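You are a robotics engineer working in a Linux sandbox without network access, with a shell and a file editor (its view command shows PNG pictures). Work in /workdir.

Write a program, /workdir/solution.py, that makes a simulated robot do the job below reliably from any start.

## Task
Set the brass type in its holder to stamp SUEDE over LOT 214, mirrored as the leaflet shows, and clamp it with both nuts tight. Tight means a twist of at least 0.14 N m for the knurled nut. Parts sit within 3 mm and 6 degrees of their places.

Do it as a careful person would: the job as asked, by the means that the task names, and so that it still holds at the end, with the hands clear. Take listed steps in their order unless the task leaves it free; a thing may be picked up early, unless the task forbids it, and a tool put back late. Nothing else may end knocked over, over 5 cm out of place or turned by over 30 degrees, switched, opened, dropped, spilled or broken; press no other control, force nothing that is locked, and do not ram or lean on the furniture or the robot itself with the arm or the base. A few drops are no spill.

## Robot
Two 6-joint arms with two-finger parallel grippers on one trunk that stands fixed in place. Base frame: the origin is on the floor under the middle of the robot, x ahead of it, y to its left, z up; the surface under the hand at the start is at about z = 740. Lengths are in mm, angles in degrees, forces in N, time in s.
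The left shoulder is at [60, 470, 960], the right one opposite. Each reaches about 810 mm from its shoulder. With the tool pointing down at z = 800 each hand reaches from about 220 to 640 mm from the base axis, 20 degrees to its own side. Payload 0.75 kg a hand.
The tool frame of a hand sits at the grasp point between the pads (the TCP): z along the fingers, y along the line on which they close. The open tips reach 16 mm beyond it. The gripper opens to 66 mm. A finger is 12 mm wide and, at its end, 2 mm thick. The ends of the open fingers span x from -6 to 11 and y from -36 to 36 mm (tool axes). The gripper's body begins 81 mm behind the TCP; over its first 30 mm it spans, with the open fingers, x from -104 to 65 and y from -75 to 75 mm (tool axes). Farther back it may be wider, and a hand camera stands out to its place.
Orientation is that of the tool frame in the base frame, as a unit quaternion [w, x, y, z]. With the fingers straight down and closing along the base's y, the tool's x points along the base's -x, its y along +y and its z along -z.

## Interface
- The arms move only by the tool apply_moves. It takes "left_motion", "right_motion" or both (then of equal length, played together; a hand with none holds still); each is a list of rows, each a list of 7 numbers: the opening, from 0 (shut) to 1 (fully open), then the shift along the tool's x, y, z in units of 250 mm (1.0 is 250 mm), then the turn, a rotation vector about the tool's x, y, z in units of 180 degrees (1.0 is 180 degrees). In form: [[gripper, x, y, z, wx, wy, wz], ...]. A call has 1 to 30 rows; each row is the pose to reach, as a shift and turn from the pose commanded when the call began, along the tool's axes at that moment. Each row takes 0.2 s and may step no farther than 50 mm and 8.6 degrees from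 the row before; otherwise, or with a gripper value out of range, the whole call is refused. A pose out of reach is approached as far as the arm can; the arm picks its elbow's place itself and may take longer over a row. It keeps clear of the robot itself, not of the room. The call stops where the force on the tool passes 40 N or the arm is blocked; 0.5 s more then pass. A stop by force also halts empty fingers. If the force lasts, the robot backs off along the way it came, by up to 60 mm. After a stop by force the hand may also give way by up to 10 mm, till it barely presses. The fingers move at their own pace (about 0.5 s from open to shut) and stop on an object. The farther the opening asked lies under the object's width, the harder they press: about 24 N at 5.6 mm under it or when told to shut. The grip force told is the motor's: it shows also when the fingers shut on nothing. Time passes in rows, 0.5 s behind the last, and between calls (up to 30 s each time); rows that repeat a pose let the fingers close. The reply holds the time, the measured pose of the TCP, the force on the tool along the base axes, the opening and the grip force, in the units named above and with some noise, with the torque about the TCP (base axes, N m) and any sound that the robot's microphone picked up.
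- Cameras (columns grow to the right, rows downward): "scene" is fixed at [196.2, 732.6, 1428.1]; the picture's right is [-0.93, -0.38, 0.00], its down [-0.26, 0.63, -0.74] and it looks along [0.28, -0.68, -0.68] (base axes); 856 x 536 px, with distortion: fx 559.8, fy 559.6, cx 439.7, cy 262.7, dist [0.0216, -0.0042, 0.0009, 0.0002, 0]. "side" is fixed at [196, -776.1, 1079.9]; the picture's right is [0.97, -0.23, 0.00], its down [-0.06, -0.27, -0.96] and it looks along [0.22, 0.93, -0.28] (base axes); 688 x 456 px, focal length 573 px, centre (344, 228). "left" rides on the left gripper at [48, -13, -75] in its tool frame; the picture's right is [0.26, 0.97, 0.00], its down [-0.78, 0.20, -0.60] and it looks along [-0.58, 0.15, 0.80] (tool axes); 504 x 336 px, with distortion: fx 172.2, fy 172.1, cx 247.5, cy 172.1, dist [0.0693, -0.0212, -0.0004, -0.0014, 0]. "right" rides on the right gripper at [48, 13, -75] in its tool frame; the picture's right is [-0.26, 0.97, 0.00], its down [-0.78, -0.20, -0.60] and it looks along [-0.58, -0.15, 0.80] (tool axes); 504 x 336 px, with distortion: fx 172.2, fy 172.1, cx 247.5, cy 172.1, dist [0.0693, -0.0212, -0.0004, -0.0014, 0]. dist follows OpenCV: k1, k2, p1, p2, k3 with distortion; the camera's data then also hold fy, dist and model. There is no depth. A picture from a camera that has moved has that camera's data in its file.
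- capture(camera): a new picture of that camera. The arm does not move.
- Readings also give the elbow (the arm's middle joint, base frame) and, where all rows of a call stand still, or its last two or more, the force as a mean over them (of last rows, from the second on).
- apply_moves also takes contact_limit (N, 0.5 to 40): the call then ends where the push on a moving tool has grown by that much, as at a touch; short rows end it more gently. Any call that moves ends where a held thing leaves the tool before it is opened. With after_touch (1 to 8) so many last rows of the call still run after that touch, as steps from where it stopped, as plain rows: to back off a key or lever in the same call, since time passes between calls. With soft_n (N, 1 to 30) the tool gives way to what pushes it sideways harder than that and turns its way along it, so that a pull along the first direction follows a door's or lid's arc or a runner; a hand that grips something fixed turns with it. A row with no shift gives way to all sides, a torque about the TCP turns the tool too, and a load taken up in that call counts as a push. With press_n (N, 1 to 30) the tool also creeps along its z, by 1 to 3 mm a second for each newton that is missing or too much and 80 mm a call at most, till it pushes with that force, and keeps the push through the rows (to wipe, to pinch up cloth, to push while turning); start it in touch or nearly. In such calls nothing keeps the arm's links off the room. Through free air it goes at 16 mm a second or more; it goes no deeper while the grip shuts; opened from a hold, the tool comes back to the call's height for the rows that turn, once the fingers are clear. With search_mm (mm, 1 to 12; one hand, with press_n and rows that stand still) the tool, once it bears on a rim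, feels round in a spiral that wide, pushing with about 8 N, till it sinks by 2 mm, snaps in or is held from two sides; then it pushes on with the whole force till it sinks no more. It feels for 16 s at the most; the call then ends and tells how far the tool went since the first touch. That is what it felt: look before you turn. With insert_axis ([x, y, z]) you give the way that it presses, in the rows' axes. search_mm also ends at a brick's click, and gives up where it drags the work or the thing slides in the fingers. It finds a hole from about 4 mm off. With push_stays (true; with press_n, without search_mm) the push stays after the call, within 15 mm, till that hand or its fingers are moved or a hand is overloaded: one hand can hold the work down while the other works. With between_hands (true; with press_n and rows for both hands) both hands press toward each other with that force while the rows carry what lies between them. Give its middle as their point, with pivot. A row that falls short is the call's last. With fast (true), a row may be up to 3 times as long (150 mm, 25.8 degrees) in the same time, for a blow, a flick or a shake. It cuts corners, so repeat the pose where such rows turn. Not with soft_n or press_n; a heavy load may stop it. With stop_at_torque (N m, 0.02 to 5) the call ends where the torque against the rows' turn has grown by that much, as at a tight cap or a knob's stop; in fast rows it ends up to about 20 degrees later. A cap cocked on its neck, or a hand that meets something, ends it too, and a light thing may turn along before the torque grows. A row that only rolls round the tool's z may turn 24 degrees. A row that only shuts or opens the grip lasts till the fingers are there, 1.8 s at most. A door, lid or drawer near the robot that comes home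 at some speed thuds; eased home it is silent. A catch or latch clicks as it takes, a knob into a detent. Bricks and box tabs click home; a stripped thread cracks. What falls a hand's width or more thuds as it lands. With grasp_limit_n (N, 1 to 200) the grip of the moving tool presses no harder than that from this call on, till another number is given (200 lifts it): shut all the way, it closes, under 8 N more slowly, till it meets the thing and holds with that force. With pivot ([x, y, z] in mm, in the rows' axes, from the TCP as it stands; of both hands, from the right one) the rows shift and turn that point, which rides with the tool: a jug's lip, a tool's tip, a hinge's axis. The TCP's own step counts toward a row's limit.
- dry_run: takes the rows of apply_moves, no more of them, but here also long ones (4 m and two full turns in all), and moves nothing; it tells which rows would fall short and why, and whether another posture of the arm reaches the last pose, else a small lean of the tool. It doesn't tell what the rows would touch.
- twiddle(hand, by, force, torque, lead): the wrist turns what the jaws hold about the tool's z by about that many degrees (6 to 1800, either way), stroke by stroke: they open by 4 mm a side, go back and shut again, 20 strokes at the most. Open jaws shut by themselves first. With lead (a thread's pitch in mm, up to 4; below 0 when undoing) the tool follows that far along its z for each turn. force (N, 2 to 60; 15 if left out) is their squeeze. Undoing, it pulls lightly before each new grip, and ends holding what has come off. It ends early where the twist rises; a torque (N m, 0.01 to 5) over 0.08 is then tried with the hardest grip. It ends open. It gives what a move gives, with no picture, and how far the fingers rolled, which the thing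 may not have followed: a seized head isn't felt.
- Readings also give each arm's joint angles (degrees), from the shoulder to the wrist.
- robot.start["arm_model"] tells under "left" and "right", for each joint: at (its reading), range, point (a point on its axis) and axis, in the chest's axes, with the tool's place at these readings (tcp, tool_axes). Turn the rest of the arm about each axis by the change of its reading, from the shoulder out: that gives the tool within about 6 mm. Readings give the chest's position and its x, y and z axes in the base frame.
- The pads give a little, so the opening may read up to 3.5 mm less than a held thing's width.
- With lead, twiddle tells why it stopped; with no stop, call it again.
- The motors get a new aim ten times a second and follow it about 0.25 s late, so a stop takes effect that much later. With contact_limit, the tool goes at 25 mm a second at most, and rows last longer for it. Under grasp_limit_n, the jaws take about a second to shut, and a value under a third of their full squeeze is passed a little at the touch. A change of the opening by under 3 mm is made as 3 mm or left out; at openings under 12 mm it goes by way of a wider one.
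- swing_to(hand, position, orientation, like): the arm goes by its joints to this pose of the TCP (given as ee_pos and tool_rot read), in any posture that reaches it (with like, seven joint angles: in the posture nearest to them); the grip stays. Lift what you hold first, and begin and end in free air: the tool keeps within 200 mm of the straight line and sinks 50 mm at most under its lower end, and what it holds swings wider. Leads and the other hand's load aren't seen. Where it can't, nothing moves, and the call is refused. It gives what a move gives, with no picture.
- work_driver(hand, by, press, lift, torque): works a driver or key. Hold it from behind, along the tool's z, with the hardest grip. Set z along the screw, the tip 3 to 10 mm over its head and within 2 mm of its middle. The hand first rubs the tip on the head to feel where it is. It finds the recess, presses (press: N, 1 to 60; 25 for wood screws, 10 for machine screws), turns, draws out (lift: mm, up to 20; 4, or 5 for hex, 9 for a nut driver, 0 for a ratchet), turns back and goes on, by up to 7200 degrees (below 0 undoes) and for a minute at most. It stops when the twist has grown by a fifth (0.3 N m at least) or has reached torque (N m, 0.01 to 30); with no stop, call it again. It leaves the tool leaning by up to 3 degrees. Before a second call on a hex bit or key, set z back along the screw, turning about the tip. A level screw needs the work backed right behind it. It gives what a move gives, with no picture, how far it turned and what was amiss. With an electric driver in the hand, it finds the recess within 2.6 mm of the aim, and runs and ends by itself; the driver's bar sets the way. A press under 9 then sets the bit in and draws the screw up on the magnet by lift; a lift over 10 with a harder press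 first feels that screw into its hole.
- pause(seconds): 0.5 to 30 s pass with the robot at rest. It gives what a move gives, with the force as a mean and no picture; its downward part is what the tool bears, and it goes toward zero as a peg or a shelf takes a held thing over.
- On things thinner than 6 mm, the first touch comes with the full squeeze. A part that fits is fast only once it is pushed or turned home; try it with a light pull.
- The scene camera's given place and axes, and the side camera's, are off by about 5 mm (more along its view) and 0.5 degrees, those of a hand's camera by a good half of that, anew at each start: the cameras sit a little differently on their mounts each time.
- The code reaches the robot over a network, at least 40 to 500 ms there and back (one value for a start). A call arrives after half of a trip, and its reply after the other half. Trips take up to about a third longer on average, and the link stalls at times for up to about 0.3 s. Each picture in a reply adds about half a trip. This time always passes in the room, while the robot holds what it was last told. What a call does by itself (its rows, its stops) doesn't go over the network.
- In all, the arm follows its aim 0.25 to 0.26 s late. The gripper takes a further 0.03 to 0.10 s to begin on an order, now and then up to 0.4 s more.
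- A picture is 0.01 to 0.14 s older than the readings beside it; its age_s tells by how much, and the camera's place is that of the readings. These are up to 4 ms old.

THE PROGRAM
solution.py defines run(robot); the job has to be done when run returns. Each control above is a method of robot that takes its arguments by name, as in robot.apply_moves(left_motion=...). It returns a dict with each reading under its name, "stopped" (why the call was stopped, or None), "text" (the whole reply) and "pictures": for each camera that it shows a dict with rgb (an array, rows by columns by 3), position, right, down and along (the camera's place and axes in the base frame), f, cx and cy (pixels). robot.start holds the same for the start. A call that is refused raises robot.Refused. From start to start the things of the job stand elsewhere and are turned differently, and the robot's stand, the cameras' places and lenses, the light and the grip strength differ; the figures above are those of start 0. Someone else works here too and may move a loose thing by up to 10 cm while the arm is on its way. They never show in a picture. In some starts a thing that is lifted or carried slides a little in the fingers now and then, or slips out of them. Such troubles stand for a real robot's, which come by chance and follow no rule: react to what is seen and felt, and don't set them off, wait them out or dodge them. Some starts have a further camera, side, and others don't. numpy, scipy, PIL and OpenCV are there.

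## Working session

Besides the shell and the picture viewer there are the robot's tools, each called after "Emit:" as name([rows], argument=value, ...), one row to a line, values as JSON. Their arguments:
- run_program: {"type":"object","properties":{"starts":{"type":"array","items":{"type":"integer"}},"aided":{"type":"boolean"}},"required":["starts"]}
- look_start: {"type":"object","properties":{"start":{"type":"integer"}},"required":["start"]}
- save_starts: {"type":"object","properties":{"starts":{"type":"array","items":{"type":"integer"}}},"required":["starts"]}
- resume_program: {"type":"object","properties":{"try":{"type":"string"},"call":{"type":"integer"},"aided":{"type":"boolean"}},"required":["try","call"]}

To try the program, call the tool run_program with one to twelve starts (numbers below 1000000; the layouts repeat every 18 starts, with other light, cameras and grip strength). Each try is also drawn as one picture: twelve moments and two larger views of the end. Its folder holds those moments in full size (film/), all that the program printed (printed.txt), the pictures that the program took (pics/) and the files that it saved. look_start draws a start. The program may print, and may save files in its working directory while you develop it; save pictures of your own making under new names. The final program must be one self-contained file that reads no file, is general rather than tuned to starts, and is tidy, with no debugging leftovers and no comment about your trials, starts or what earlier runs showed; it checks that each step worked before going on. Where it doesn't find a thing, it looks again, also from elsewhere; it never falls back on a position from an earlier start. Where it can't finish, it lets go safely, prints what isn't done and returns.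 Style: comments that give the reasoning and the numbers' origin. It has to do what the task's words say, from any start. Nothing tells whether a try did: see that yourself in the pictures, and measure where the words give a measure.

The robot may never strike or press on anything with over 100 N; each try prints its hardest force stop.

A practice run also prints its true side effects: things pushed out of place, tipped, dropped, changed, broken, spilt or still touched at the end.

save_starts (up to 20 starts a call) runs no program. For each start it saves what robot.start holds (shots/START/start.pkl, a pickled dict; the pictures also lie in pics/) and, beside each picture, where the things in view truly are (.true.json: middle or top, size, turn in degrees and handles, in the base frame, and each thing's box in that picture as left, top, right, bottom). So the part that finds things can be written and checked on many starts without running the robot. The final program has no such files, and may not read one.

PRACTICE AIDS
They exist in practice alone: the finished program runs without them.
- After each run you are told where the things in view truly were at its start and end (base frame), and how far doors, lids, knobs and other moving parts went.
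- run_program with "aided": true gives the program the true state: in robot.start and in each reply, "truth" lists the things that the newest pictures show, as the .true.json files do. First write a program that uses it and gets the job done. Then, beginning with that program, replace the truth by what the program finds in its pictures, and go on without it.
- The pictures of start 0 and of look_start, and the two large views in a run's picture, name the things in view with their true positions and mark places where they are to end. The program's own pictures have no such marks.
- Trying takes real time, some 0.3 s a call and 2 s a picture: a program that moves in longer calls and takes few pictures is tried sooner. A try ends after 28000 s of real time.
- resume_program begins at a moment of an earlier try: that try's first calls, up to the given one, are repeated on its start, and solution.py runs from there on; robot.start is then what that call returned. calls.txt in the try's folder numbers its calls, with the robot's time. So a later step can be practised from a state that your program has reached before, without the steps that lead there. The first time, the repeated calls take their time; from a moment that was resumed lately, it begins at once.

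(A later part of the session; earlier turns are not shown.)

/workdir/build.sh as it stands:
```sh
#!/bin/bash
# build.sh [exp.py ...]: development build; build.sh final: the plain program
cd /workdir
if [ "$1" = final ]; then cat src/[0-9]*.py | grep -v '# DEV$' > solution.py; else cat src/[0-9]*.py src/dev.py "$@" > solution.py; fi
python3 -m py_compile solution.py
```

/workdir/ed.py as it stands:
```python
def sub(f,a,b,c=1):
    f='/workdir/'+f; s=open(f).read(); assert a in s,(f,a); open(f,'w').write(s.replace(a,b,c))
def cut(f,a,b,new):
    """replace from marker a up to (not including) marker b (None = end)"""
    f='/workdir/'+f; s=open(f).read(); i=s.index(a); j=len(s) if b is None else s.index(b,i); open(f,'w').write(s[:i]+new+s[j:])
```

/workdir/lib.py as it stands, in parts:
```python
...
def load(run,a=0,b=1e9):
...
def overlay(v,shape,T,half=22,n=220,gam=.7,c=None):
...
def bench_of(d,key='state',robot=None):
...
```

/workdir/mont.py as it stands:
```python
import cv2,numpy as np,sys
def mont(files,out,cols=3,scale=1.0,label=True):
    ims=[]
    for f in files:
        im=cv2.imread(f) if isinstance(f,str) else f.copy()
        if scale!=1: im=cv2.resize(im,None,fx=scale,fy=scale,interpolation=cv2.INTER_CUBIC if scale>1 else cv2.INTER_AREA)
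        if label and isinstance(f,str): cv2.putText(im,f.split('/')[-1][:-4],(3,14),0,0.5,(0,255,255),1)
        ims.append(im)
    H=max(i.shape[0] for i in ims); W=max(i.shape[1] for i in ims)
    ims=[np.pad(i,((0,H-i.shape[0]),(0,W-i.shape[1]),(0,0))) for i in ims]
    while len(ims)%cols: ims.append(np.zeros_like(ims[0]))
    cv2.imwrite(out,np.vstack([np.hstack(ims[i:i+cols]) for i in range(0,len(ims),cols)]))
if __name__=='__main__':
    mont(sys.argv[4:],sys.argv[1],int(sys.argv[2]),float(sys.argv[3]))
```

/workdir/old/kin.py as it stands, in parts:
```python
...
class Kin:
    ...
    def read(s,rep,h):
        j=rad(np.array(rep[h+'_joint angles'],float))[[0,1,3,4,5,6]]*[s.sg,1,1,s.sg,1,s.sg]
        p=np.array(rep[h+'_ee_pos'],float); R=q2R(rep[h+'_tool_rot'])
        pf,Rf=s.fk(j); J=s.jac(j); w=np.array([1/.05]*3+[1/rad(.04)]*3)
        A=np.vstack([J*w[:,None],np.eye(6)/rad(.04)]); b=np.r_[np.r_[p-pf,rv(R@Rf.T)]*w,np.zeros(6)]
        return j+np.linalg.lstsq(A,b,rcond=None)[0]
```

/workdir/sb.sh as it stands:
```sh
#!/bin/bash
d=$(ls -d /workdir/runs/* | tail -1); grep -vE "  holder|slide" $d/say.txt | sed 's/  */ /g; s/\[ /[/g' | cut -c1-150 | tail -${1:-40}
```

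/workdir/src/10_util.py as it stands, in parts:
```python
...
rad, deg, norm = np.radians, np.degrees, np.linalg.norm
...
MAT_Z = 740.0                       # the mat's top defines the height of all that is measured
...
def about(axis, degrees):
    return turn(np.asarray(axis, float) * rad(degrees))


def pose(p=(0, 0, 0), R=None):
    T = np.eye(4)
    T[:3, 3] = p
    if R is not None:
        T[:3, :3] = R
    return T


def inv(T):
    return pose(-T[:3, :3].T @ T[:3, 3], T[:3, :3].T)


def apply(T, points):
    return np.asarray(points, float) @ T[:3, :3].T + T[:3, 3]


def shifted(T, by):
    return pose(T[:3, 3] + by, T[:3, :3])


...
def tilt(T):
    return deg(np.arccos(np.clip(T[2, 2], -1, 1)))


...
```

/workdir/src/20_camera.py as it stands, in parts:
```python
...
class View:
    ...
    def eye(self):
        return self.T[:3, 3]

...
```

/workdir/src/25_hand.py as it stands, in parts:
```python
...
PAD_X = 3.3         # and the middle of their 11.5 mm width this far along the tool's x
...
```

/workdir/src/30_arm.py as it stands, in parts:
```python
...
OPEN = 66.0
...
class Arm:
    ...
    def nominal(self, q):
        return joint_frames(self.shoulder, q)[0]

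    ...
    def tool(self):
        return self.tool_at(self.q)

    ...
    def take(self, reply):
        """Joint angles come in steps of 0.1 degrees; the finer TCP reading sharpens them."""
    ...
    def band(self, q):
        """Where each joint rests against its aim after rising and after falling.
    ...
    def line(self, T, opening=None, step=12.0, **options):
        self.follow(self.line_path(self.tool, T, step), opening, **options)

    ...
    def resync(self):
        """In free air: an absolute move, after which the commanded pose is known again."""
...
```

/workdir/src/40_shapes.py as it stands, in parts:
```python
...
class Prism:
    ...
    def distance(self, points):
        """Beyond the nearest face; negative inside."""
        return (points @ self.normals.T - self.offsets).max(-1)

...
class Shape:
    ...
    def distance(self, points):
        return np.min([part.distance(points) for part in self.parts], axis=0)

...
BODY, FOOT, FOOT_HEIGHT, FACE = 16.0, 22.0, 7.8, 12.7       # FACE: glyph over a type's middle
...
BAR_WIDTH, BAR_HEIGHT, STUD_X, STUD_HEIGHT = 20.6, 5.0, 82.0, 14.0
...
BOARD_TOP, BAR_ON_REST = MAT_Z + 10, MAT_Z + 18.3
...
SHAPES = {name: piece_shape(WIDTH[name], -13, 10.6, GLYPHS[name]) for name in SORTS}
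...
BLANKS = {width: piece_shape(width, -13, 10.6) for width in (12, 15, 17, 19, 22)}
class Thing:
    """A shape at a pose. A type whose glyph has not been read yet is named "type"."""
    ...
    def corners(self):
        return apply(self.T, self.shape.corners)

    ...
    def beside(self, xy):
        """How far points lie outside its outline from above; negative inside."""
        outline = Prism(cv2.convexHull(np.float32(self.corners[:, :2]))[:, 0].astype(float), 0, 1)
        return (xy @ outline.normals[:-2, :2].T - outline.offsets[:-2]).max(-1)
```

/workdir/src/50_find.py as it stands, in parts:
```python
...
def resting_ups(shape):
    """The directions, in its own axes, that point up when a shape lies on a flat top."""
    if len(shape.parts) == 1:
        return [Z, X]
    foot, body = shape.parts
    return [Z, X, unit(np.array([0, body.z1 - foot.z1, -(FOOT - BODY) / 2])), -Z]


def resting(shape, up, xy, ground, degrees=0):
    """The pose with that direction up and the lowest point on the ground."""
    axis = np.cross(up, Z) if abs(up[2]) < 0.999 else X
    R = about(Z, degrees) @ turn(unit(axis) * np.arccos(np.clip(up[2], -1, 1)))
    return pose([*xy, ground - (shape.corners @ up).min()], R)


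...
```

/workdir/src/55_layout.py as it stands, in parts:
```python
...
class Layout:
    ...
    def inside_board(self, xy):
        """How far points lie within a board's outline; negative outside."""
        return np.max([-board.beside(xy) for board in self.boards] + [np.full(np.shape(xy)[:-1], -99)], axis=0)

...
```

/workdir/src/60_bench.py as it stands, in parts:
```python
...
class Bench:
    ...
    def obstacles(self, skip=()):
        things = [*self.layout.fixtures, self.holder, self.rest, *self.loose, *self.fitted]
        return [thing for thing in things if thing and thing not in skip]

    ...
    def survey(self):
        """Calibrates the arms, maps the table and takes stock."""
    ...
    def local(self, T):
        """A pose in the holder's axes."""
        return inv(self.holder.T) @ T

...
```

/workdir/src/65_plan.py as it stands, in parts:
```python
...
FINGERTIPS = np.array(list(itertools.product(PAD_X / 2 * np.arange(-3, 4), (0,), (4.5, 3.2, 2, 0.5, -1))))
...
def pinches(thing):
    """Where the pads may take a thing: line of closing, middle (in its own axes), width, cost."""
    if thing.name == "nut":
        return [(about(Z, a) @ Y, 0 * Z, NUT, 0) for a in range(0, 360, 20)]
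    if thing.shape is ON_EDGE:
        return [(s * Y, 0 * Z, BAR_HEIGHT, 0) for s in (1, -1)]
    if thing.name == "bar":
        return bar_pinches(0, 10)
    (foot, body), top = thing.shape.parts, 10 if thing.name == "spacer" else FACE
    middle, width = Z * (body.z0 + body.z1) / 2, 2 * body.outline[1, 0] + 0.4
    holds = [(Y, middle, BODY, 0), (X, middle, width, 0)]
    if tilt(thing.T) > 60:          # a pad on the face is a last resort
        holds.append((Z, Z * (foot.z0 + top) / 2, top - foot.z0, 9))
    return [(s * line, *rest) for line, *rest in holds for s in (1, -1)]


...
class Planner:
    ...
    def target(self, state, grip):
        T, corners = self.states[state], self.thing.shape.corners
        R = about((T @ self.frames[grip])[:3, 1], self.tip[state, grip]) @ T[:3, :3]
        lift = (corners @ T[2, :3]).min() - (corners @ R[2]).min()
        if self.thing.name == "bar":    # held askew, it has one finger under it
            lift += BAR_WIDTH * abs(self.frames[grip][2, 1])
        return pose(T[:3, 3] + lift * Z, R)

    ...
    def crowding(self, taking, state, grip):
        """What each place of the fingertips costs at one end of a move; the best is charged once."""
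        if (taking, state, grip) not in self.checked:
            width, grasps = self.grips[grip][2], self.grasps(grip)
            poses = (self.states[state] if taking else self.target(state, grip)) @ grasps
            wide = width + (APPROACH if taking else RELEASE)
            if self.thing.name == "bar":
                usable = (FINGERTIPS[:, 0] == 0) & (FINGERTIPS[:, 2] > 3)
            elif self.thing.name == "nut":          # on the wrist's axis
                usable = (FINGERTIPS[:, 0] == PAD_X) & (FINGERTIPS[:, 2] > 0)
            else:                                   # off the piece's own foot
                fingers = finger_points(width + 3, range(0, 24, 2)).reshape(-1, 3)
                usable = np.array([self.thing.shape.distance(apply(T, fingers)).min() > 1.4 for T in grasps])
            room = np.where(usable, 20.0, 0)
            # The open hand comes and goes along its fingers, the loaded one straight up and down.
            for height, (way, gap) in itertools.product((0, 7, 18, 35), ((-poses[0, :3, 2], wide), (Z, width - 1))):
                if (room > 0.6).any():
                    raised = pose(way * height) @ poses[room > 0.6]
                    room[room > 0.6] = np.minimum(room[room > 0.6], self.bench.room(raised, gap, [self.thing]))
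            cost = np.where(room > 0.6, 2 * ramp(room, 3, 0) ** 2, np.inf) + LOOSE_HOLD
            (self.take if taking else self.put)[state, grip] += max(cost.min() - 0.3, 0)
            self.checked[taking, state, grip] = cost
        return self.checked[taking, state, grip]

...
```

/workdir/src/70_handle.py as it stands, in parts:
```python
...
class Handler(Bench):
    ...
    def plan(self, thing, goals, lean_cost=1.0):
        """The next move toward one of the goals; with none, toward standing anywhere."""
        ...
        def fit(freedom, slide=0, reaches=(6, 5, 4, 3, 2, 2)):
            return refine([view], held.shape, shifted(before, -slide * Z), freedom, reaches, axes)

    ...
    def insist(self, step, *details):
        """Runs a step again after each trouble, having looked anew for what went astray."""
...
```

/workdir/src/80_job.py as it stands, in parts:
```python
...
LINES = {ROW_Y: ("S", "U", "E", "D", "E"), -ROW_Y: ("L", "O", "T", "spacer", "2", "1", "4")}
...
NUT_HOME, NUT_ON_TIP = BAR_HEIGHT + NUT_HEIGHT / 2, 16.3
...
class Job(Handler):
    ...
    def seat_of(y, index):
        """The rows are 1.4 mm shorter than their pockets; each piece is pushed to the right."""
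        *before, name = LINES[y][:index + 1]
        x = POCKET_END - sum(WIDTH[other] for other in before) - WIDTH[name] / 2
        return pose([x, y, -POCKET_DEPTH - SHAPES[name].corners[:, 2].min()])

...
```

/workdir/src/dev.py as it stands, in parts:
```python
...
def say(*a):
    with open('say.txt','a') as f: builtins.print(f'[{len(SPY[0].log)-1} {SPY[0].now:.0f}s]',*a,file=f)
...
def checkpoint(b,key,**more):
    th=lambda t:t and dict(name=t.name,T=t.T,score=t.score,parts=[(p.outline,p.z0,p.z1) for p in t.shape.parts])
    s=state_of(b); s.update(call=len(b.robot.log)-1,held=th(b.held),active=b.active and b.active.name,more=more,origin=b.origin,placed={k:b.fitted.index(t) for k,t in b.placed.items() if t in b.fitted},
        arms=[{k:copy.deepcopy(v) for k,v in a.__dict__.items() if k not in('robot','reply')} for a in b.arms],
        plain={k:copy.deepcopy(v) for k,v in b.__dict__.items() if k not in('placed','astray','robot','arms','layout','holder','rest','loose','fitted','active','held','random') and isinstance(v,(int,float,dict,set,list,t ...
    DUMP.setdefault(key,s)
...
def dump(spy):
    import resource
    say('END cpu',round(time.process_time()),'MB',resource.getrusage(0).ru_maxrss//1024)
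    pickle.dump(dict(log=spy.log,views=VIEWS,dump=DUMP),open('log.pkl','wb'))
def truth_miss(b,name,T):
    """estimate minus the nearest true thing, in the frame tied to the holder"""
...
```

```bash
cd /workdir && cat > exp44.py <<'E'
def main(spy):
    now=spy.start; spy.start=pickle.load(open(f'/workdir/shots/{START}/start.pkl','rb'))
    b=Job(spy)
    for a in b.arms:
        a.take(now); a.command=a.nominal(a.q-a.band(a.q).mean(0))
    a=min(b.arms,key=lambda a:a.tool[2,3]); a.resync(); a.line(shifted(a.tool,60*Z),OPEN)
    ts=b.take_stock
    def take_stock(*a,**k):
        if not b.fitted:
            for y,i in [(y,i) for y,names in LINES.items() for i in range(len(names))][:DONE]: b.fit((y,i),Thing(LINES[y][i],b.holder.T@b.seat_of(y,i)))
            b.origin=np.eye(4)
        return ts(*a,**k)
    b.take_stock=take_stock; b.survey(); del b.take_stock
    for t in b.loose: say(t.name,t.at,round(tilt(t.T)),round(t.score,2),np.ptp(t.shape.corners,axis=0),t.T[2,:3],truth_miss(b,t.name,t.T))
    say('STEP'); checkpoint(b,'surveyed')
    try: b.insist(b.set_next_piece)
    finally: b.astray.clear(); checkpoint(b,'end'); b.insist(b.stand_back)
E
echo "START,DONE=160,5" > res.py; ./build.sh res.py exp44.py
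```

```text
(no output)
```

Emit:
resume_program(try="runs/075_start160", call=345, aided=true)

```text
start 160: the program ran to its end; ended at 1901 s after 390 calls; force stops 0; side effects: none; picture: runs/077_start160/film.png
truly, at the start (base frame, mm): type holder middle [445.0, -16.0, 759.0], turned -88.0 degrees; brass type middle [378.0, -261.0, 763.0], turned -97.0 degrees; brass type middle [514.0, 140.0, 753.0], turned -126.0 degrees; brass type middle [586.0, -286.0, 753.0], turned -131.0 degrees; brass type middle [443.0, 216.0, 763.0], turned -143.0 degrees; brass type middle [278.0, 81.0, 753.0], turned -165.0 degrees; brass type middle [442.0, -157.0, 763.0], turned -52.0 degrees; brass type middle [341.0, 74.0, 753.0], turned 114.0 degrees; brass type middle [539.0, -297.0, 753.0], turned -39.0 degrees; spacer block middle [524.0, 182.0, 750.0], turned 96.0 degrees; brass type middle [472.0, 268.0, 763.0], turned -171.0 degrees; brass type middle [365.0, -91.0, 753.0], turned 38.0 degrees; brass type middle [498.0, -253.0, 748.0], turned 73.0 degrees; clamp bar middle [536.0, -51.0, 758.0], turned -94.0 degrees; knurled nut middle [308.0, 171.0, 744.0], turned -116.0 degrees; knurled nut middle [521.0, -207.0, 744.0], turned -130.0 degrees
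truly, at the end (base frame, mm): 
EXC Trouble('the type cannot be taken where it lies')
```

```bash
cd /workdir && ./sb.sh 70
```

```text
[114 1072s] spot spacer [672.9 -244.46] False
[114 1072s] spot spacer [390.9 47.54] False
[114 1072s] spot spacer [444.9 -114.46] False
[114 1072s] spot spacer [550.9 -82.46] False
[114 1072s] bar [518.47 -83.2 758.22] 0 0.46 [190. 20.6 5. ] [0. -0. 1.] 
[114 1072s] nut [502.46 -226.65 744.49] 0 0.57 [21.6 21.6 9. ] [0. -0. 1.] 
[114 1072s] nut [290.34 150.78 744.46] 0 0.63 [21.6 21.6 9. ] [-0. -0. 1.] 
[114 1072s] B [381.94 -348.02 762.9 ] 0 0.92 [20.6 21.6 23.6] [-0. -0. 1.] 
[114 1072s] 2 [453.98 247.61 762.98] 0 0.96 [14.6 21.6 23.6] [-0. 0. 1.] 
[114 1072s] O [323.43 54.61 753. ] 0 0.96 [17.6 21.6 23.6] [-0. -0. 1.] 
[114 1072s] 7 [424.36 151.59 762.96] 0 0.97 [14.6 21.6 23.6] [-0. -0. 1.] 
[114 1072s] T [520.48 -316.81 753.01] 0 0.94 [15.6 21.6 23.6] [0. 0. 1.] 
[114 1072s] 1 [347.05 -111.05 752.98] 0 0.96 [11.6 21.6 23.6] [-0. -0. 1.] 
[114 1072s] type [479.6 -272.85 748.31] 90 0.54 [16.6 21.6 23.6] [1. 0. 0.] 
[114 1072s] type [400.02 -145.73 750.66] 180 0.33 [14.6 21.6 23.6] [0. -0. -1.] 
[114 1072s] spacer [505.6 162.26 749.97] 0 0.65 [8.6 21.6 19.8] [0. -0. 1.] 
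[114 1072s] STEP
[114 1072s] PIECE L
[114 1072s] TROUBLE the type cannot be taken where it lies
[132 1129s] spot type [400.9 -146.46] ('type', array([399.92, -145.66, 750.69]), 180, np.float64(0.34))
[140 1150s] spot type [496.9 -134.46] None
[148 1172s] spot type [400.02 -145.73] ('type', array([400.07, -145.71, 750.67]), 180, np.float64(0.34))
[148 1172s] PIECE L
[148 1172s] TROUBLE the type cannot be taken where it lies
[164 1221s] spot type [398.9 -146.46] ('type', array([400.19, -145.62, 750.67]), 180, np.float64(0.31))
[172 1245s] spot type [488.9 -130.46] None
[180 1268s] spot type [399.92 -145.66] ('type', array([399.92, -145.47, 750.66]), 180, np.float64(0.33))
[180 1268s] PIECE L
[180 1268s] TROUBLE the type cannot be taken where it lies
[196 1319s] spot type [400.9 -146.46] ('type', array([399.71, -146.54, 750.66]), 180, np.float64(0.34))
[204 1344s] spot type [342.9 -162.46] None
[214 1375s] spot type [468.9 -102.46] None
[224 1404s] spot type [399.92 -145.47] ('type', array([399.81, -146.06, 750.68]), 180, np.float64(0.4))
[232 1429s] spot type [412.9 -50.46] None
[232 1429s] PIECE L
[232 1429s] TROUBLE the type cannot be taken where it lies
[248 1480s] spot type [398.9 -146.46] ('type', array([400.19, -145.85, 750.7 ]), 180, np.float64(0.3))
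[258 1510s] spot type [496.9 -120.46] None
[268 1538s] spot type [412.9 -70.46] None
[278 1565s] spot type [399.81 -146.06] ('type', array([399.79, -145.45, 750.69]), 180, np.float64(0.4))
[278 1565s] PIECE L
[278 1565s] TROUBLE the type cannot be taken where it lies
[295 1619s] spot type [400.9 -148.46] ('type', array([400.07, -145.47, 750.73]), 180, np.float64(0.31))
[304 1643s] spot type [492.9 -132.46] None
[313 1668s] spot type [416.9 -20.46] None
[322 1692s] spot type [399.79 -145.45] ('type', array([400.24, -145.5 , 750.68]), 180, np.float64(0.38))
[322 1692s] PIECE L
[322 1692s] TROUBLE the type cannot be taken where it lies
[338 1741s] spot type [400.9 -148.46] ('type', array([400.28, -145.46, 750.68]), 180, np.float64(0.37))
[346 1763s] spot type [400.24 -145.5 ] ('type', array([400.29, -145.44, 750.67]), 180, np.float64(0.33))
[346 1763s] PIECE L
[346 1763s] TROUBLE the type cannot be taken where it lies
[363 1817s] spot type [400.9 -148.46] ('type', array([400.45, -145.86, 750.68]), 180, np.float64(0.31))
[371 1840s] spot type [494.9 -118.46] None
[379 1861s] spot type [410.9 -60.46] None
[387 1882s] spot type [400.28 -145.46] ('type', array([399.99, -145.9 , 750.68]), 180, np.float64(0.35))
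[387 1882s] PIECE L
[387 1882s] TROUBLE the type cannot be taken where it lies
[390 1901s] Traceback (most recent call last):
 File "solution.py", line 2638, in run
 try: main(spy)
 ~~~~^^^^^
 File "solution.py", line 2658, in main
 try: b.insist(b.set_next_piece)
 ~~~~~~~~^^^^^^^^^^^^^^^^^^
 File "solution.py", line 2104, in insist
 raise Trouble(trouble)
<run_path>.Trouble: the type cannot be taken where it lies

[390 1901s] END cpu 206 MB 441
```

```bash
cd /workdir && ls runs | tail -3 && cat > m106.py <<'E'
exec(open('/workdir/lib.py').read())
d,V=load('077_start160',115,150); b=bench_of(d,'surveyed')
t=[t for t in b.loose if t.name=='type' and tilt(t.T)>170][0]
L=b.local(t.T); print('in holder axes',L[:3,3],'x axis',L[:3,0],'corners',apply(L,t.shape.corners).min(0),apply(L,t.shape.corners).max(0))
for B in b.layout.boards: print(apply(inv(b.holder.T),B.corners)[:4])
for o in b.obstacles([t]):
    dd=o.distance(apply(t.T,t.shape.marks[:,:3])).min()
    if dd<30: print(o.name,round(dd,1))
V=sorted(V,key=lambda v:norm(v.eye-t.at))[:8]
mont([overlay(v,t.shape,t.T,36,300) for v in V],'tmp.png',4)
E
python3 m106.py
```

```text
075_start160
075_start161
077_start160
in holder axes [108.82 -34.36 -12.84] x axis [ 0.97 -0.23  0.  ] corners [ 99.21 -46.55 -23.45] [118.42 -22.15   0.17]
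[[-170.5   -85.05  -24.07]
 [-157.76   24.21  -24.31]
 [-368.33   48.76  -23.83]
 [-381.07  -60.5   -23.59]]
[[ 341.89  -84.2   -23.3 ]
 [ 331.65   25.32  -23.46]
 [ 120.57    5.58  -24.17]
 [ 130.81 -103.94  -24.02]]
board 6.0
holder 1.2
```

View /workdir/tmp.png

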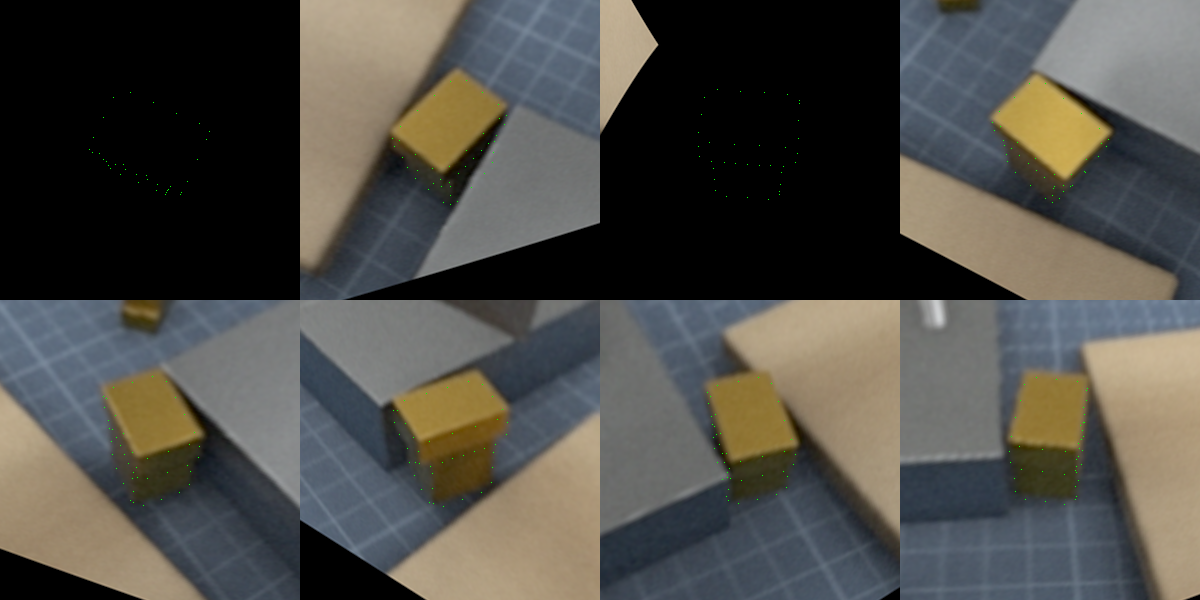

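```bash
cd /workdir && python3 - <<'E'
from ed import *
sub('src/65_plan.py','''    if tilt(thing.T) > 60:          # a pad on the face is a last resort
        holds.append((Z, Z * (foot.z0 + top) / 2, top - foot.z0, 9))
''','''    if tilt(thing.T) > 60:          # fallen over: by its foot, or as a last resort with a pad on the face
        holds += [(Y, Z * (foot.z0 + foot.z1) / 2, FOOT, 3), (Z, Z * (foot.z0 + top) / 2, top - foot.z0, 9)]
''')
E
cat > m107.py <<'E'
exec(open('/workdir/lib.py').read())
d,V=load('077_start160',115,116); b=bench_of(d,'surveyed'); b.active=b.arms[1]
t=[t for t in b.loose if t.name=='type' and tilt(t.T)>170][0]
t0=time.time(); m=b.plan(t,[]); T=t.T@m.grasp
print(m.arm.name,m.line,m.middle,m.width,m.final,m.rough,'lean',180-tilt(T),'target',m.target[:3,3],m.target[2,:3],m.rest[2,:3],time.time()-t0)
E
python3 m107.py; cat m45.py
```

```text
right [0. 1. 0.] [-0.  -0.  -9.1] 22.0 False False lean 37.49823390590643 target [ 373.9  -191.46  760.8 ] [ 0.92  0.   -0.38] [1. 0. 0.] 2.3300538063049316
exec(open('/workdir/lib.py').read())
rng=np.random.default_rng(int(sys.argv[1]))
for run in sys.argv[2:]:
    d,V=load(run,0,0); b=bench_of(d,'setting the type'); bad=0; n=0; t0=time.time()
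    pieces=[t for t in b.loose if t.kind in('type','spacer')]
    while n<14:
        src=pieces[rng.integers(len(pieces))]; xy=src.at[:2]+(about(Z,rng.uniform(0,360))@X)[:2]*rng.uniform(20,90)
        name='spacer' if src.kind=='spacer' else 'type'; sh=SHAPES['spacer'] if name=='spacer' else BLANKS[rng.choice([12,15,17,19,22])]
        k=rng.choice(4,p=[.1,.4,.4,.1]); ins=b.layout.inside_board(xy)
        if -14<ins<10 or b.holder.beside(xy)<14: continue
        t=Thing(name,resting(sh,resting_ups(sh)[k],xy,BOARD_TOP if ins>0 else MAT_Z,rng.uniform(0,360)),sh)
        keep=list(b.loose); b.loose.remove(src); near=min((o.distance(apply(t.T,sh.marks[:,:3])).min(),o.name) for o in b.obstacles() if o.name!='board')
        if near[0]>0 and (xy>b.layout.low).all():
            n+=1; b.loose.append(t)
            try: P=Planner(b,t,[]); m=P.first_move(); ch=P.best_chain()
            except Trouble: bad+=1; print('  no way',xy.round(),'up',k,'yaw',round(yaw(t.T)),'near',round(near[0]),near[1],'w',np.ptp(sh.corners[:,0]).round(),'checked',len(P.checked),'reach',np.isfinite(Planner(b,t,[]).take[0]).sum())
        b.loose=keep
    print(run,bad,'of',n,round(time.time()-t0),'s')
```

```bash
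cd /workdir && cat > m108.py <<'E'
exec(open('/workdir/lib.py').read())
rng=np.random.default_rng(int(sys.argv[1])); N=int(sys.argv[2]); cases=[]
for run in sys.argv[3:]:
    d,V=load(run,0,0); key=rng.choice(['piece0','piece4','piece8']); b=bench_of(d,key); b.active=b.arms[0]; bad=0; n=0; t0=time.time()
    while n<N:
        name=rng.choice(['type','spacer','nut'],p=[.7,.1,.2]); sh=SHAPES[name] if name!='type' else BLANKS[rng.choice([12,15,17,19,22])]
        ups=resting_ups(sh); k=rng.choice(len(ups),p=[.1,.4,.35,.15] if name!='nut' else [.85,.15])
        # against some obstacle
        o=[b.holder,b.holder,b.rest,rng.choice(b.layout.boards),rng.choice(b.loose),b.layout.leaflet][rng.integers(6)]
        xy=rng.uniform(o.corners[:,:2].min(0)-25,o.corners[:,:2].max(0)+25)
        if not((xy>b.layout.low+10).all() and (xy<b.layout.high-30).all()): continue
        ins=b.layout.inside_board(xy)
        if 0<ins<8: continue
        t=Thing(name,resting(sh,ups[k],xy,BOARD_TOP if ins>0 else MAT_Z,rng.uniform(0,360)),sh); P=apply(t.T,sh.marks[:,:3])
        near=sorted((q.distance(P).min(),q.name) for q in b.obstacles() if not(q.name=='board' and ins>0))
        if not 0<near[0][0]<3 or b.holder.beside(xy)<0: continue
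        n+=1; b.loose.append(t)
        goals=[b.holder.T@pose([STUD_X,0,NUT_ON_TIP],about(Z,a)@about(X,f)) for a in range(0,360,20) for f in(0,180)] if name=='nut' else []
        try: b.plan(t,goals)
        except Trouble:
            bad+=1; print('  no way',name,xy.round(),'up',k,'w',np.ptp(sh.corners[:,0]).round(),[(round(a),c) for a,c in near[:2]],flush=True); cases.append((run,key,name,t.T,np.ptp(sh.corners[:,0]).round()))
        b.loose.remove(t)
    print(run,key,bad,'of',n,round(time.time()-t0),'s',flush=True)
pickle.dump(cases,open(f'cases{sys.argv[1]}.pkl','wb'))
E
export OMP_NUM_THREADS=1 OPENBLAS_NUM_THREADS=1; (timeout 560 python3 m108.py 1 22 058_start58 058_start61 058_start63 059_start57 > o1.txt 2>&1 &  timeout 560 python3 m108.py 2 22 058_start65 059_start60 059_start68 059_start71 > o2.txt 2>&1; wait); cat o1.txt o2.txt
```

```text
  no way nut [ 576. -156.] up 0 w 22.0 [(0, 'T'), (53, 'leaflet')]
058_start58 piece4 1 of 22 37 s
058_start61 piece4 0 of 22 33 s
058_start63 piece4 0 of 22 34 s
  no way nut [584. 112.] up 0 w 22.0 [(0, 'rest'), (7, 'bar')]
  no way type [607. -24.] up 0 w 17.0 [(3, 'rest'), (8, 'leaflet')]
  no way nut [606. 109.] up 0 w 22.0 [(0, 'rest'), (7, 'bar')]
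  no way type [608. -23.] up 0 w 19.0 [(1, 'rest'), (5, 'leaflet')]
  no way nut [690. 180.] up 0 w 22.0 [(3, 'leaflet'), (58, 'rest')]
  no way type [597. -69.] up 1 w 12.0 [(0, 'rest'), (8, 'bar')]
  no way nut [604. -15.] up 1 w 22.0 [(1, 'rest'), (9, 'bar')]
059_start57 piece4 7 of 22 39 s
  no way nut [508.  53.] up 1 w 22.0 [(3, 'holder'), (32, 'rest')]
  no way nut [584.  46.] up 0 w 22.0 [(0, 'rest'), (7, 'bar')]
  no way nut [561.   9.] up 0 w 22.0 [(0, 'rest'), (7, 'bar')]
  no way nut [507. 103.] up 0 w 22.0 [(1, 'holder'), (22, 'rest')]
058_start65 piece8 4 of 22 47 s
  no way nut [601.  59.] up 0 w 22.0 [(0, 'rest'), (7, 'bar')]
059_start60 piece4 1 of 22 42 s
  no way nut [ 445. -115.] up 1 w 22.0 [(1, 'holder'), (10, 'S')]
059_start68 piece8 1 of 22 50 s
  no way nut [537.  29.] up 0 w 22.0 [(1, 'holder'), (28, '2')]
  no way nut [545. -54.] up 0 w 22.0 [(1, 'L'), (12, 'holder')]
  no way spacer [675.  75.] up 0 w 9.0 [(1, 'leaflet'), (9, 'rest')]
  no way nut [669.  52.] up 0 w 22.0 [(0, 'rest'), (2, 'leaflet')]
  no way nut [653.  47.] up 0 w 22.0 [(0, 'rest'), (7, 'bar')]
  no way nut [662.  42.] up 0 w 22.0 [(0, 'rest'), (7, 'bar')]
  no way nut [661.  33.] up 0 w 22.0 [(0, 'rest'), (7, 'bar')]
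059_start71 piece0 7 of 22 45 s
```

```bash
cd /workdir && python3 - <<'E'
from ed import *
sub('src/65_plan.py','''            elif self.thing.name == "nut":          # on the wrist's axis
                usable = (FINGERTIPS[:, 0] == PAD_X) & (FINGERTIPS[:, 2] > 0)
''','''            elif self.thing.name == "nut":          # for its stud, on the wrist's axis
                at_stud = self.bench.holder.beside(self.states[state, :2, 3]) < 0 and not taking
                usable = ((FINGERTIPS[:, 0] == PAD_X) | (not at_stud)) & (FINGERTIPS[:, 2] > 0)
''')
s=open('m108.py').read()
s=s.replace("key=rng.choice(['piece0','piece4','piece8'])","key='tightening the first nut'").replace("p=[.7,.1,.2]","p=[0,0,1.]").replace("rng.choice(b.loose),b.layout.leaflet","b.holder,b.rest")
open('m109.py','w').write(s)
E
export OMP_NUM_THREADS=1 OPENBLAS_NUM_THREADS=1; (timeout 500 python3 m109.py 3 14 058_start58 058_start61 058_start63 059_start57 > o1.txt 2>&1 &  timeout 500 python3 m109.py 4 14 058_start65 059_start60 059_start68 059_start71 > o2.txt 2>&1; wait); cat o1.txt o2.txt
```

```text
058_start58 tightening the first nut 0 of 14 35 s
058_start61 tightening the first nut 0 of 14 28 s
  no way nut [390. -52.] up 0 w 22.0 [(1, 'board'), (2, 'holder')]
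058_start63 tightening the first nut 1 of 14 58 s
  no way nut [586. -47.] up 0 w 22.0 [(0, 'rest'), (29, 'leaflet')]
  no way nut [607.  22.] up 0 w 22.0 [(0, 'rest'), (9, 'leaflet')]
  no way nut [537. -42.] up 0 w 22.0 [(2, 'rest'), (11, 'holder')]
  no way nut [600. 147.] up 0 w 22.0 [(0, 'rest'), (16, 'leaflet')]
  no way nut [614.  42.] up 0 w 22.0 [(2, 'rest'), (2, 'leaflet')]
  no way nut [537. -38.] up 0 w 22.0 [(2, 'rest'), (11, 'holder')]
  no way nut [526. -26.] up 0 w 22.0 [(1, 'holder'), (10, 'E')]
  no way nut [592. 123.] up 0 w 22.0 [(0, 'rest'), (24, 'leaflet')]
  no way nut [604.  38.] up 0 w 22.0 [(0, 'rest'), (12, 'leaflet')]
  no way nut [597.  25.] up 0 w 22.0 [(0, 'rest'), (19, 'leaflet')]
  no way nut [617. 147.] up 1 w 22.0 [(1, 'leaflet'), (4, 'rest')]
059_start57 tightening the first nut 11 of 14 62 s
  no way nut [586.  87.] up 0 w 22.0 [(0, 'rest'), (13, 'leaflet')]
  no way nut [591.  44.] up 0 w 22.0 [(0, 'rest'), (7, 'leaflet')]
  no way nut [579.  88.] up 0 w 22.0 [(0, 'rest'), (20, 'leaflet')]
  no way nut [572.  23.] up 0 w 22.0 [(0, 'rest'), (25, 'leaflet')]
  no way nut [576.  12.] up 0 w 22.0 [(0, 'rest'), (20, 'leaflet')]
  no way nut [570.  16.] up 0 w 22.0 [(0, 'rest'), (26, 'leaflet')]
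058_start65 tightening the first nut 6 of 14 45 s
  no way nut [612. 128.] up 0 w 22.0 [(0, 'rest'), (8, 'leaflet')]
  no way nut [588. 117.] up 0 w 22.0 [(0, 'rest'), (32, 'leaflet')]
  no way nut [618.  18.] up 0 w 22.0 [(2, 'rest'), (3, 'leaflet')]
  no way nut [552.  11.] up 0 w 22.0 [(1, 'rest'), (63, 'holder')]
  no way nut [621. -60.] up 0 w 22.0 [(0, 'leaflet'), (10, 'rest')]
  no way nut [568. 113.] up 0 w 22.0 [(0, 'rest'), (50, 'leaflet')]
  no way nut [609.  71.] up 0 w 22.0 [(0, 'rest'), (11, 'leaflet')]
059_start60 tightening the first nut 7 of 14 92 s
  no way nut [533.  28.] up 0 w 22.0 [(0, 'rest'), (21, 'leaflet')]
  no way nut [546.  26.] up 0 w 22.0 [(0, 'rest'), (8, 'leaflet')]
  no way nut [530.  55.] up 0 w 22.0 [(0, 'rest'), (21, 'leaflet')]
059_start68 tightening the first nut 3 of 14 60 s
  no way nut [660. 157.] up 0 w 22.0 [(0, 'rest'), (11, 'leaflet')]
  no way nut [ 606. -231.] up 1 w 22.0 [(2, 'board'), (66, 'leaflet')]
  no way nut [669.  72.] up 0 w 22.0 [(0, 'rest'), (2, 'leaflet')]
  no way nut [ 604. -209.] up 1 w 22.0 [(0, 'board'), (66, 'leaflet')]
  no way nut [662.  63.] up 0 w 22.0 [(0, 'rest'), (9, 'leaflet')]
  no way nut [640. 167.] up 0 w 22.0 [(0, 'rest'), (30, 'leaflet')]
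  no way nut [664.  19.] up 0 w 22.0 [(0, 'rest'), (6, 'leaflet')]
  no way nut [661. 148.] up 0 w 22.0 [(0, 'rest'), (9, 'leaflet')]
  no way nut [667. -16.] up 0 w 22.0 [(1, 'rest'), (4, 'leaflet')]
  no way nut [429.  62.] up 1 w 22.0 [(0, 'holder'), (8, 'E')]
059_start71 tightening the first nut 10 of 14 46 s
```

```bash
cd /workdir; echo "START,DONE=160,5" > res.py; ./build.sh res.py exp44.py
```

```text
(no output)
```

Emit:
resume_program(try="runs/075_start160", call=345, aided=true)

```text
start 160: the program ran to its end; ended at 1192 s after 167 calls; force stops 0; side effects: none; picture: runs/078_start160/film.png
truly, at the start (base frame, mm): type holder middle [445.0, -16.0, 759.0], turned -88.0 degrees; brass type middle [378.0, -261.0, 763.0], turned -97.0 degrees; brass type middle [514.0, 140.0, 753.0], turned -126.0 degrees; brass type middle [586.0, -286.0, 753.0], turned -131.0 degrees; brass type middle [443.0, 216.0, 763.0], turned -143.0 degrees; brass type middle [278.0, 81.0, 753.0], turned -165.0 degrees; brass type middle [442.0, -157.0, 763.0], turned -52.0 degrees; brass type middle [341.0, 74.0, 753.0], turned 114.0 degrees; brass type middle [539.0, -297.0, 753.0], turned -39.0 degrees; spacer block middle [524.0, 182.0, 750.0], turned 96.0 degrees; brass type middle [472.0, 268.0, 763.0], turned -171.0 degrees; brass type middle [365.0, -91.0, 753.0], turned 38.0 degrees; brass type middle [498.0, -253.0, 748.0], turned 73.0 degrees; clamp bar middle [536.0, -51.0, 758.0], turned -94.0 degrees; knurled nut middle [308.0, 171.0, 744.0], turned -116.0 degrees; knurled nut middle [521.0, -207.0, 744.0], turned -130.0 degrees
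truly, at the end (base frame, mm): type holder middle [445.0, -16.0, 759.0], turned -88.0 degrees; brass type middle [469.0, -57.0, 769.0], turned -88.0 degrees; brass type middle [469.0, -36.0, 769.0], turned -88.0 degrees; brass type middle [467.0, 26.0, 769.0], turned -88.0 degrees; brass type middle [467.0, 5.0, 769.0], turned -88.0 degrees; brass type middle [468.0, -16.0, 769.0], turned -88.0 degrees; brass type middle [430.0, -61.0, 769.0], turned -87.0 degrees; brass type middle [341.0, 74.0, 753.0], turned 114.0 degrees; brass type middle [539.0, -297.0, 753.0], turned -39.0 degrees; spacer block middle [524.0, 182.0, 750.0], turned 96.0 degrees; brass type middle [472.0, 268.0, 763.0], turned -171.0 degrees; brass type middle [365.0, -91.0, 753.0], turned 38.0 degrees; brass type middle [498.0, -253.0, 748.0], turned 73.0 degrees; clamp bar middle [537.0, -63.0, 758.0], turned -95.0 degrees; knurled nut middle [308.0, 171.0, 744.0], turned -116.0 degrees; knurled nut middle [521.0, -207.0, 744.0], turned -130.0 degrees
```

```bash
cd /workdir && ./sb.sh 200 | sed -n '/STEP/,$p' | head -50
```

```text
[114 1074s] STEP
[114 1074s] PIECE L
[118 1092s] confirm type [0.37 1.89 0.09] 0.54 True 
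[122 1102s] grasp type right lean 38 width 22.0 gap 21.1 final False [-0.27 0.42 -0.15]
[123 1102s] load type [-0.72 0.01 -0.05] [-0.04 0. -0.02] 0.23 gap 21.1 true[0.36 2.42 -3.04] yaw 59 tilt 178/180
[127 1113s] load type [-1.58 -0.01 -0.03] [-0.06 0.02 -0.01] 0.52 gap 21.1 true[-0.36 0.55 -3.29] yaw -2 tilt 113/112
[132 1121s] confirm type [0.47 7.67 0.03] 0.84 True true[-0.81 1.14 0.33] yaw 1 tilt 87/90
[135 1131s] confirm type [0.04 -0.07 0.07] 0.82 True true[-0.77 1.07 0.4 ] yaw 0 tilt 90/90
[138 1138s] grasp type left lean 38 width 16.0 gap 15.1 final True [-1.79 1.41 -0.13]
[139 1138s] load type [-1.17 -0.01 -0.11] [-0.02 -0.04 0. ] 0.47 gap 15.1 true[0.15 1.22 -0.23] yaw -55 tilt 90/90
[139 1138s] slant 32 1 0
[142 1146s] load type [-0.29 -0.02 -0.01] [-0.01 0.01 -0.11] 0.86 gap 15.1 true[-0.15 0.17 0.59] yaw 0 tilt 23/23
[147 1154s] confirm L [-0.31 -0.56 -0.01] 0.98 True true[-0.45 -0.03 -0.01] yaw -2 tilt 0/0
[149 1157s] confirm L [0.03 0.15 -0.01] 0.98 True true[-0.41 0.12 -0.02] yaw -1 tilt 0/0
[152 1164s] grasp L left lean 22 width 16.0 gap 15.1 final True [-0.56 0.15 0.37]
[153 1164s] load L [-0.73 -0.01 0.01] [-0.05 -0.05 0.01] 0.84 gap 15.1 true[-0.26 0.14 0.61] yaw -1 tilt 0/0
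[156 1172s] load L [-0.01 -0.01 0.02] [-0.05 -0.02 -0.01] 0.76 gap 15.1 true[-0.48 -0.41 0.62] yaw 0 tilt 0/0
[158 1175s] load L [0.04 -0.01 0. ] [-0.05 0.04 -0.01] 0.81 gap 15.1 true[-0.93 -0.37 0.46] yaw -1 tilt 0/0
[160 1179s] over [-5.25 -0.07 10.57] down [-5.33 -0.19 3.4 ] trim [0. 0. 0.]
[161 1181s] slid [-0.02 -0.4 0.64]
[164 1184s] seated L [0.72 -0.46 0.09] 2.6 -0.6 0.82 0.98 1
[167 1192s] END cpu 39 MB 426
```

```bash
cd /workdir && ./build.sh final && cp solution.py old/final_d.py && rm -rf old/src_ctx15d && cp -r src old/src_ctx15d && python3 lint.py; awk 'length>120' solution.py | wc -l; df -h /workdir | tail -1
```

```text
attrs set()
0
/dev/vda        252G  9.9G   72G  13% /
```

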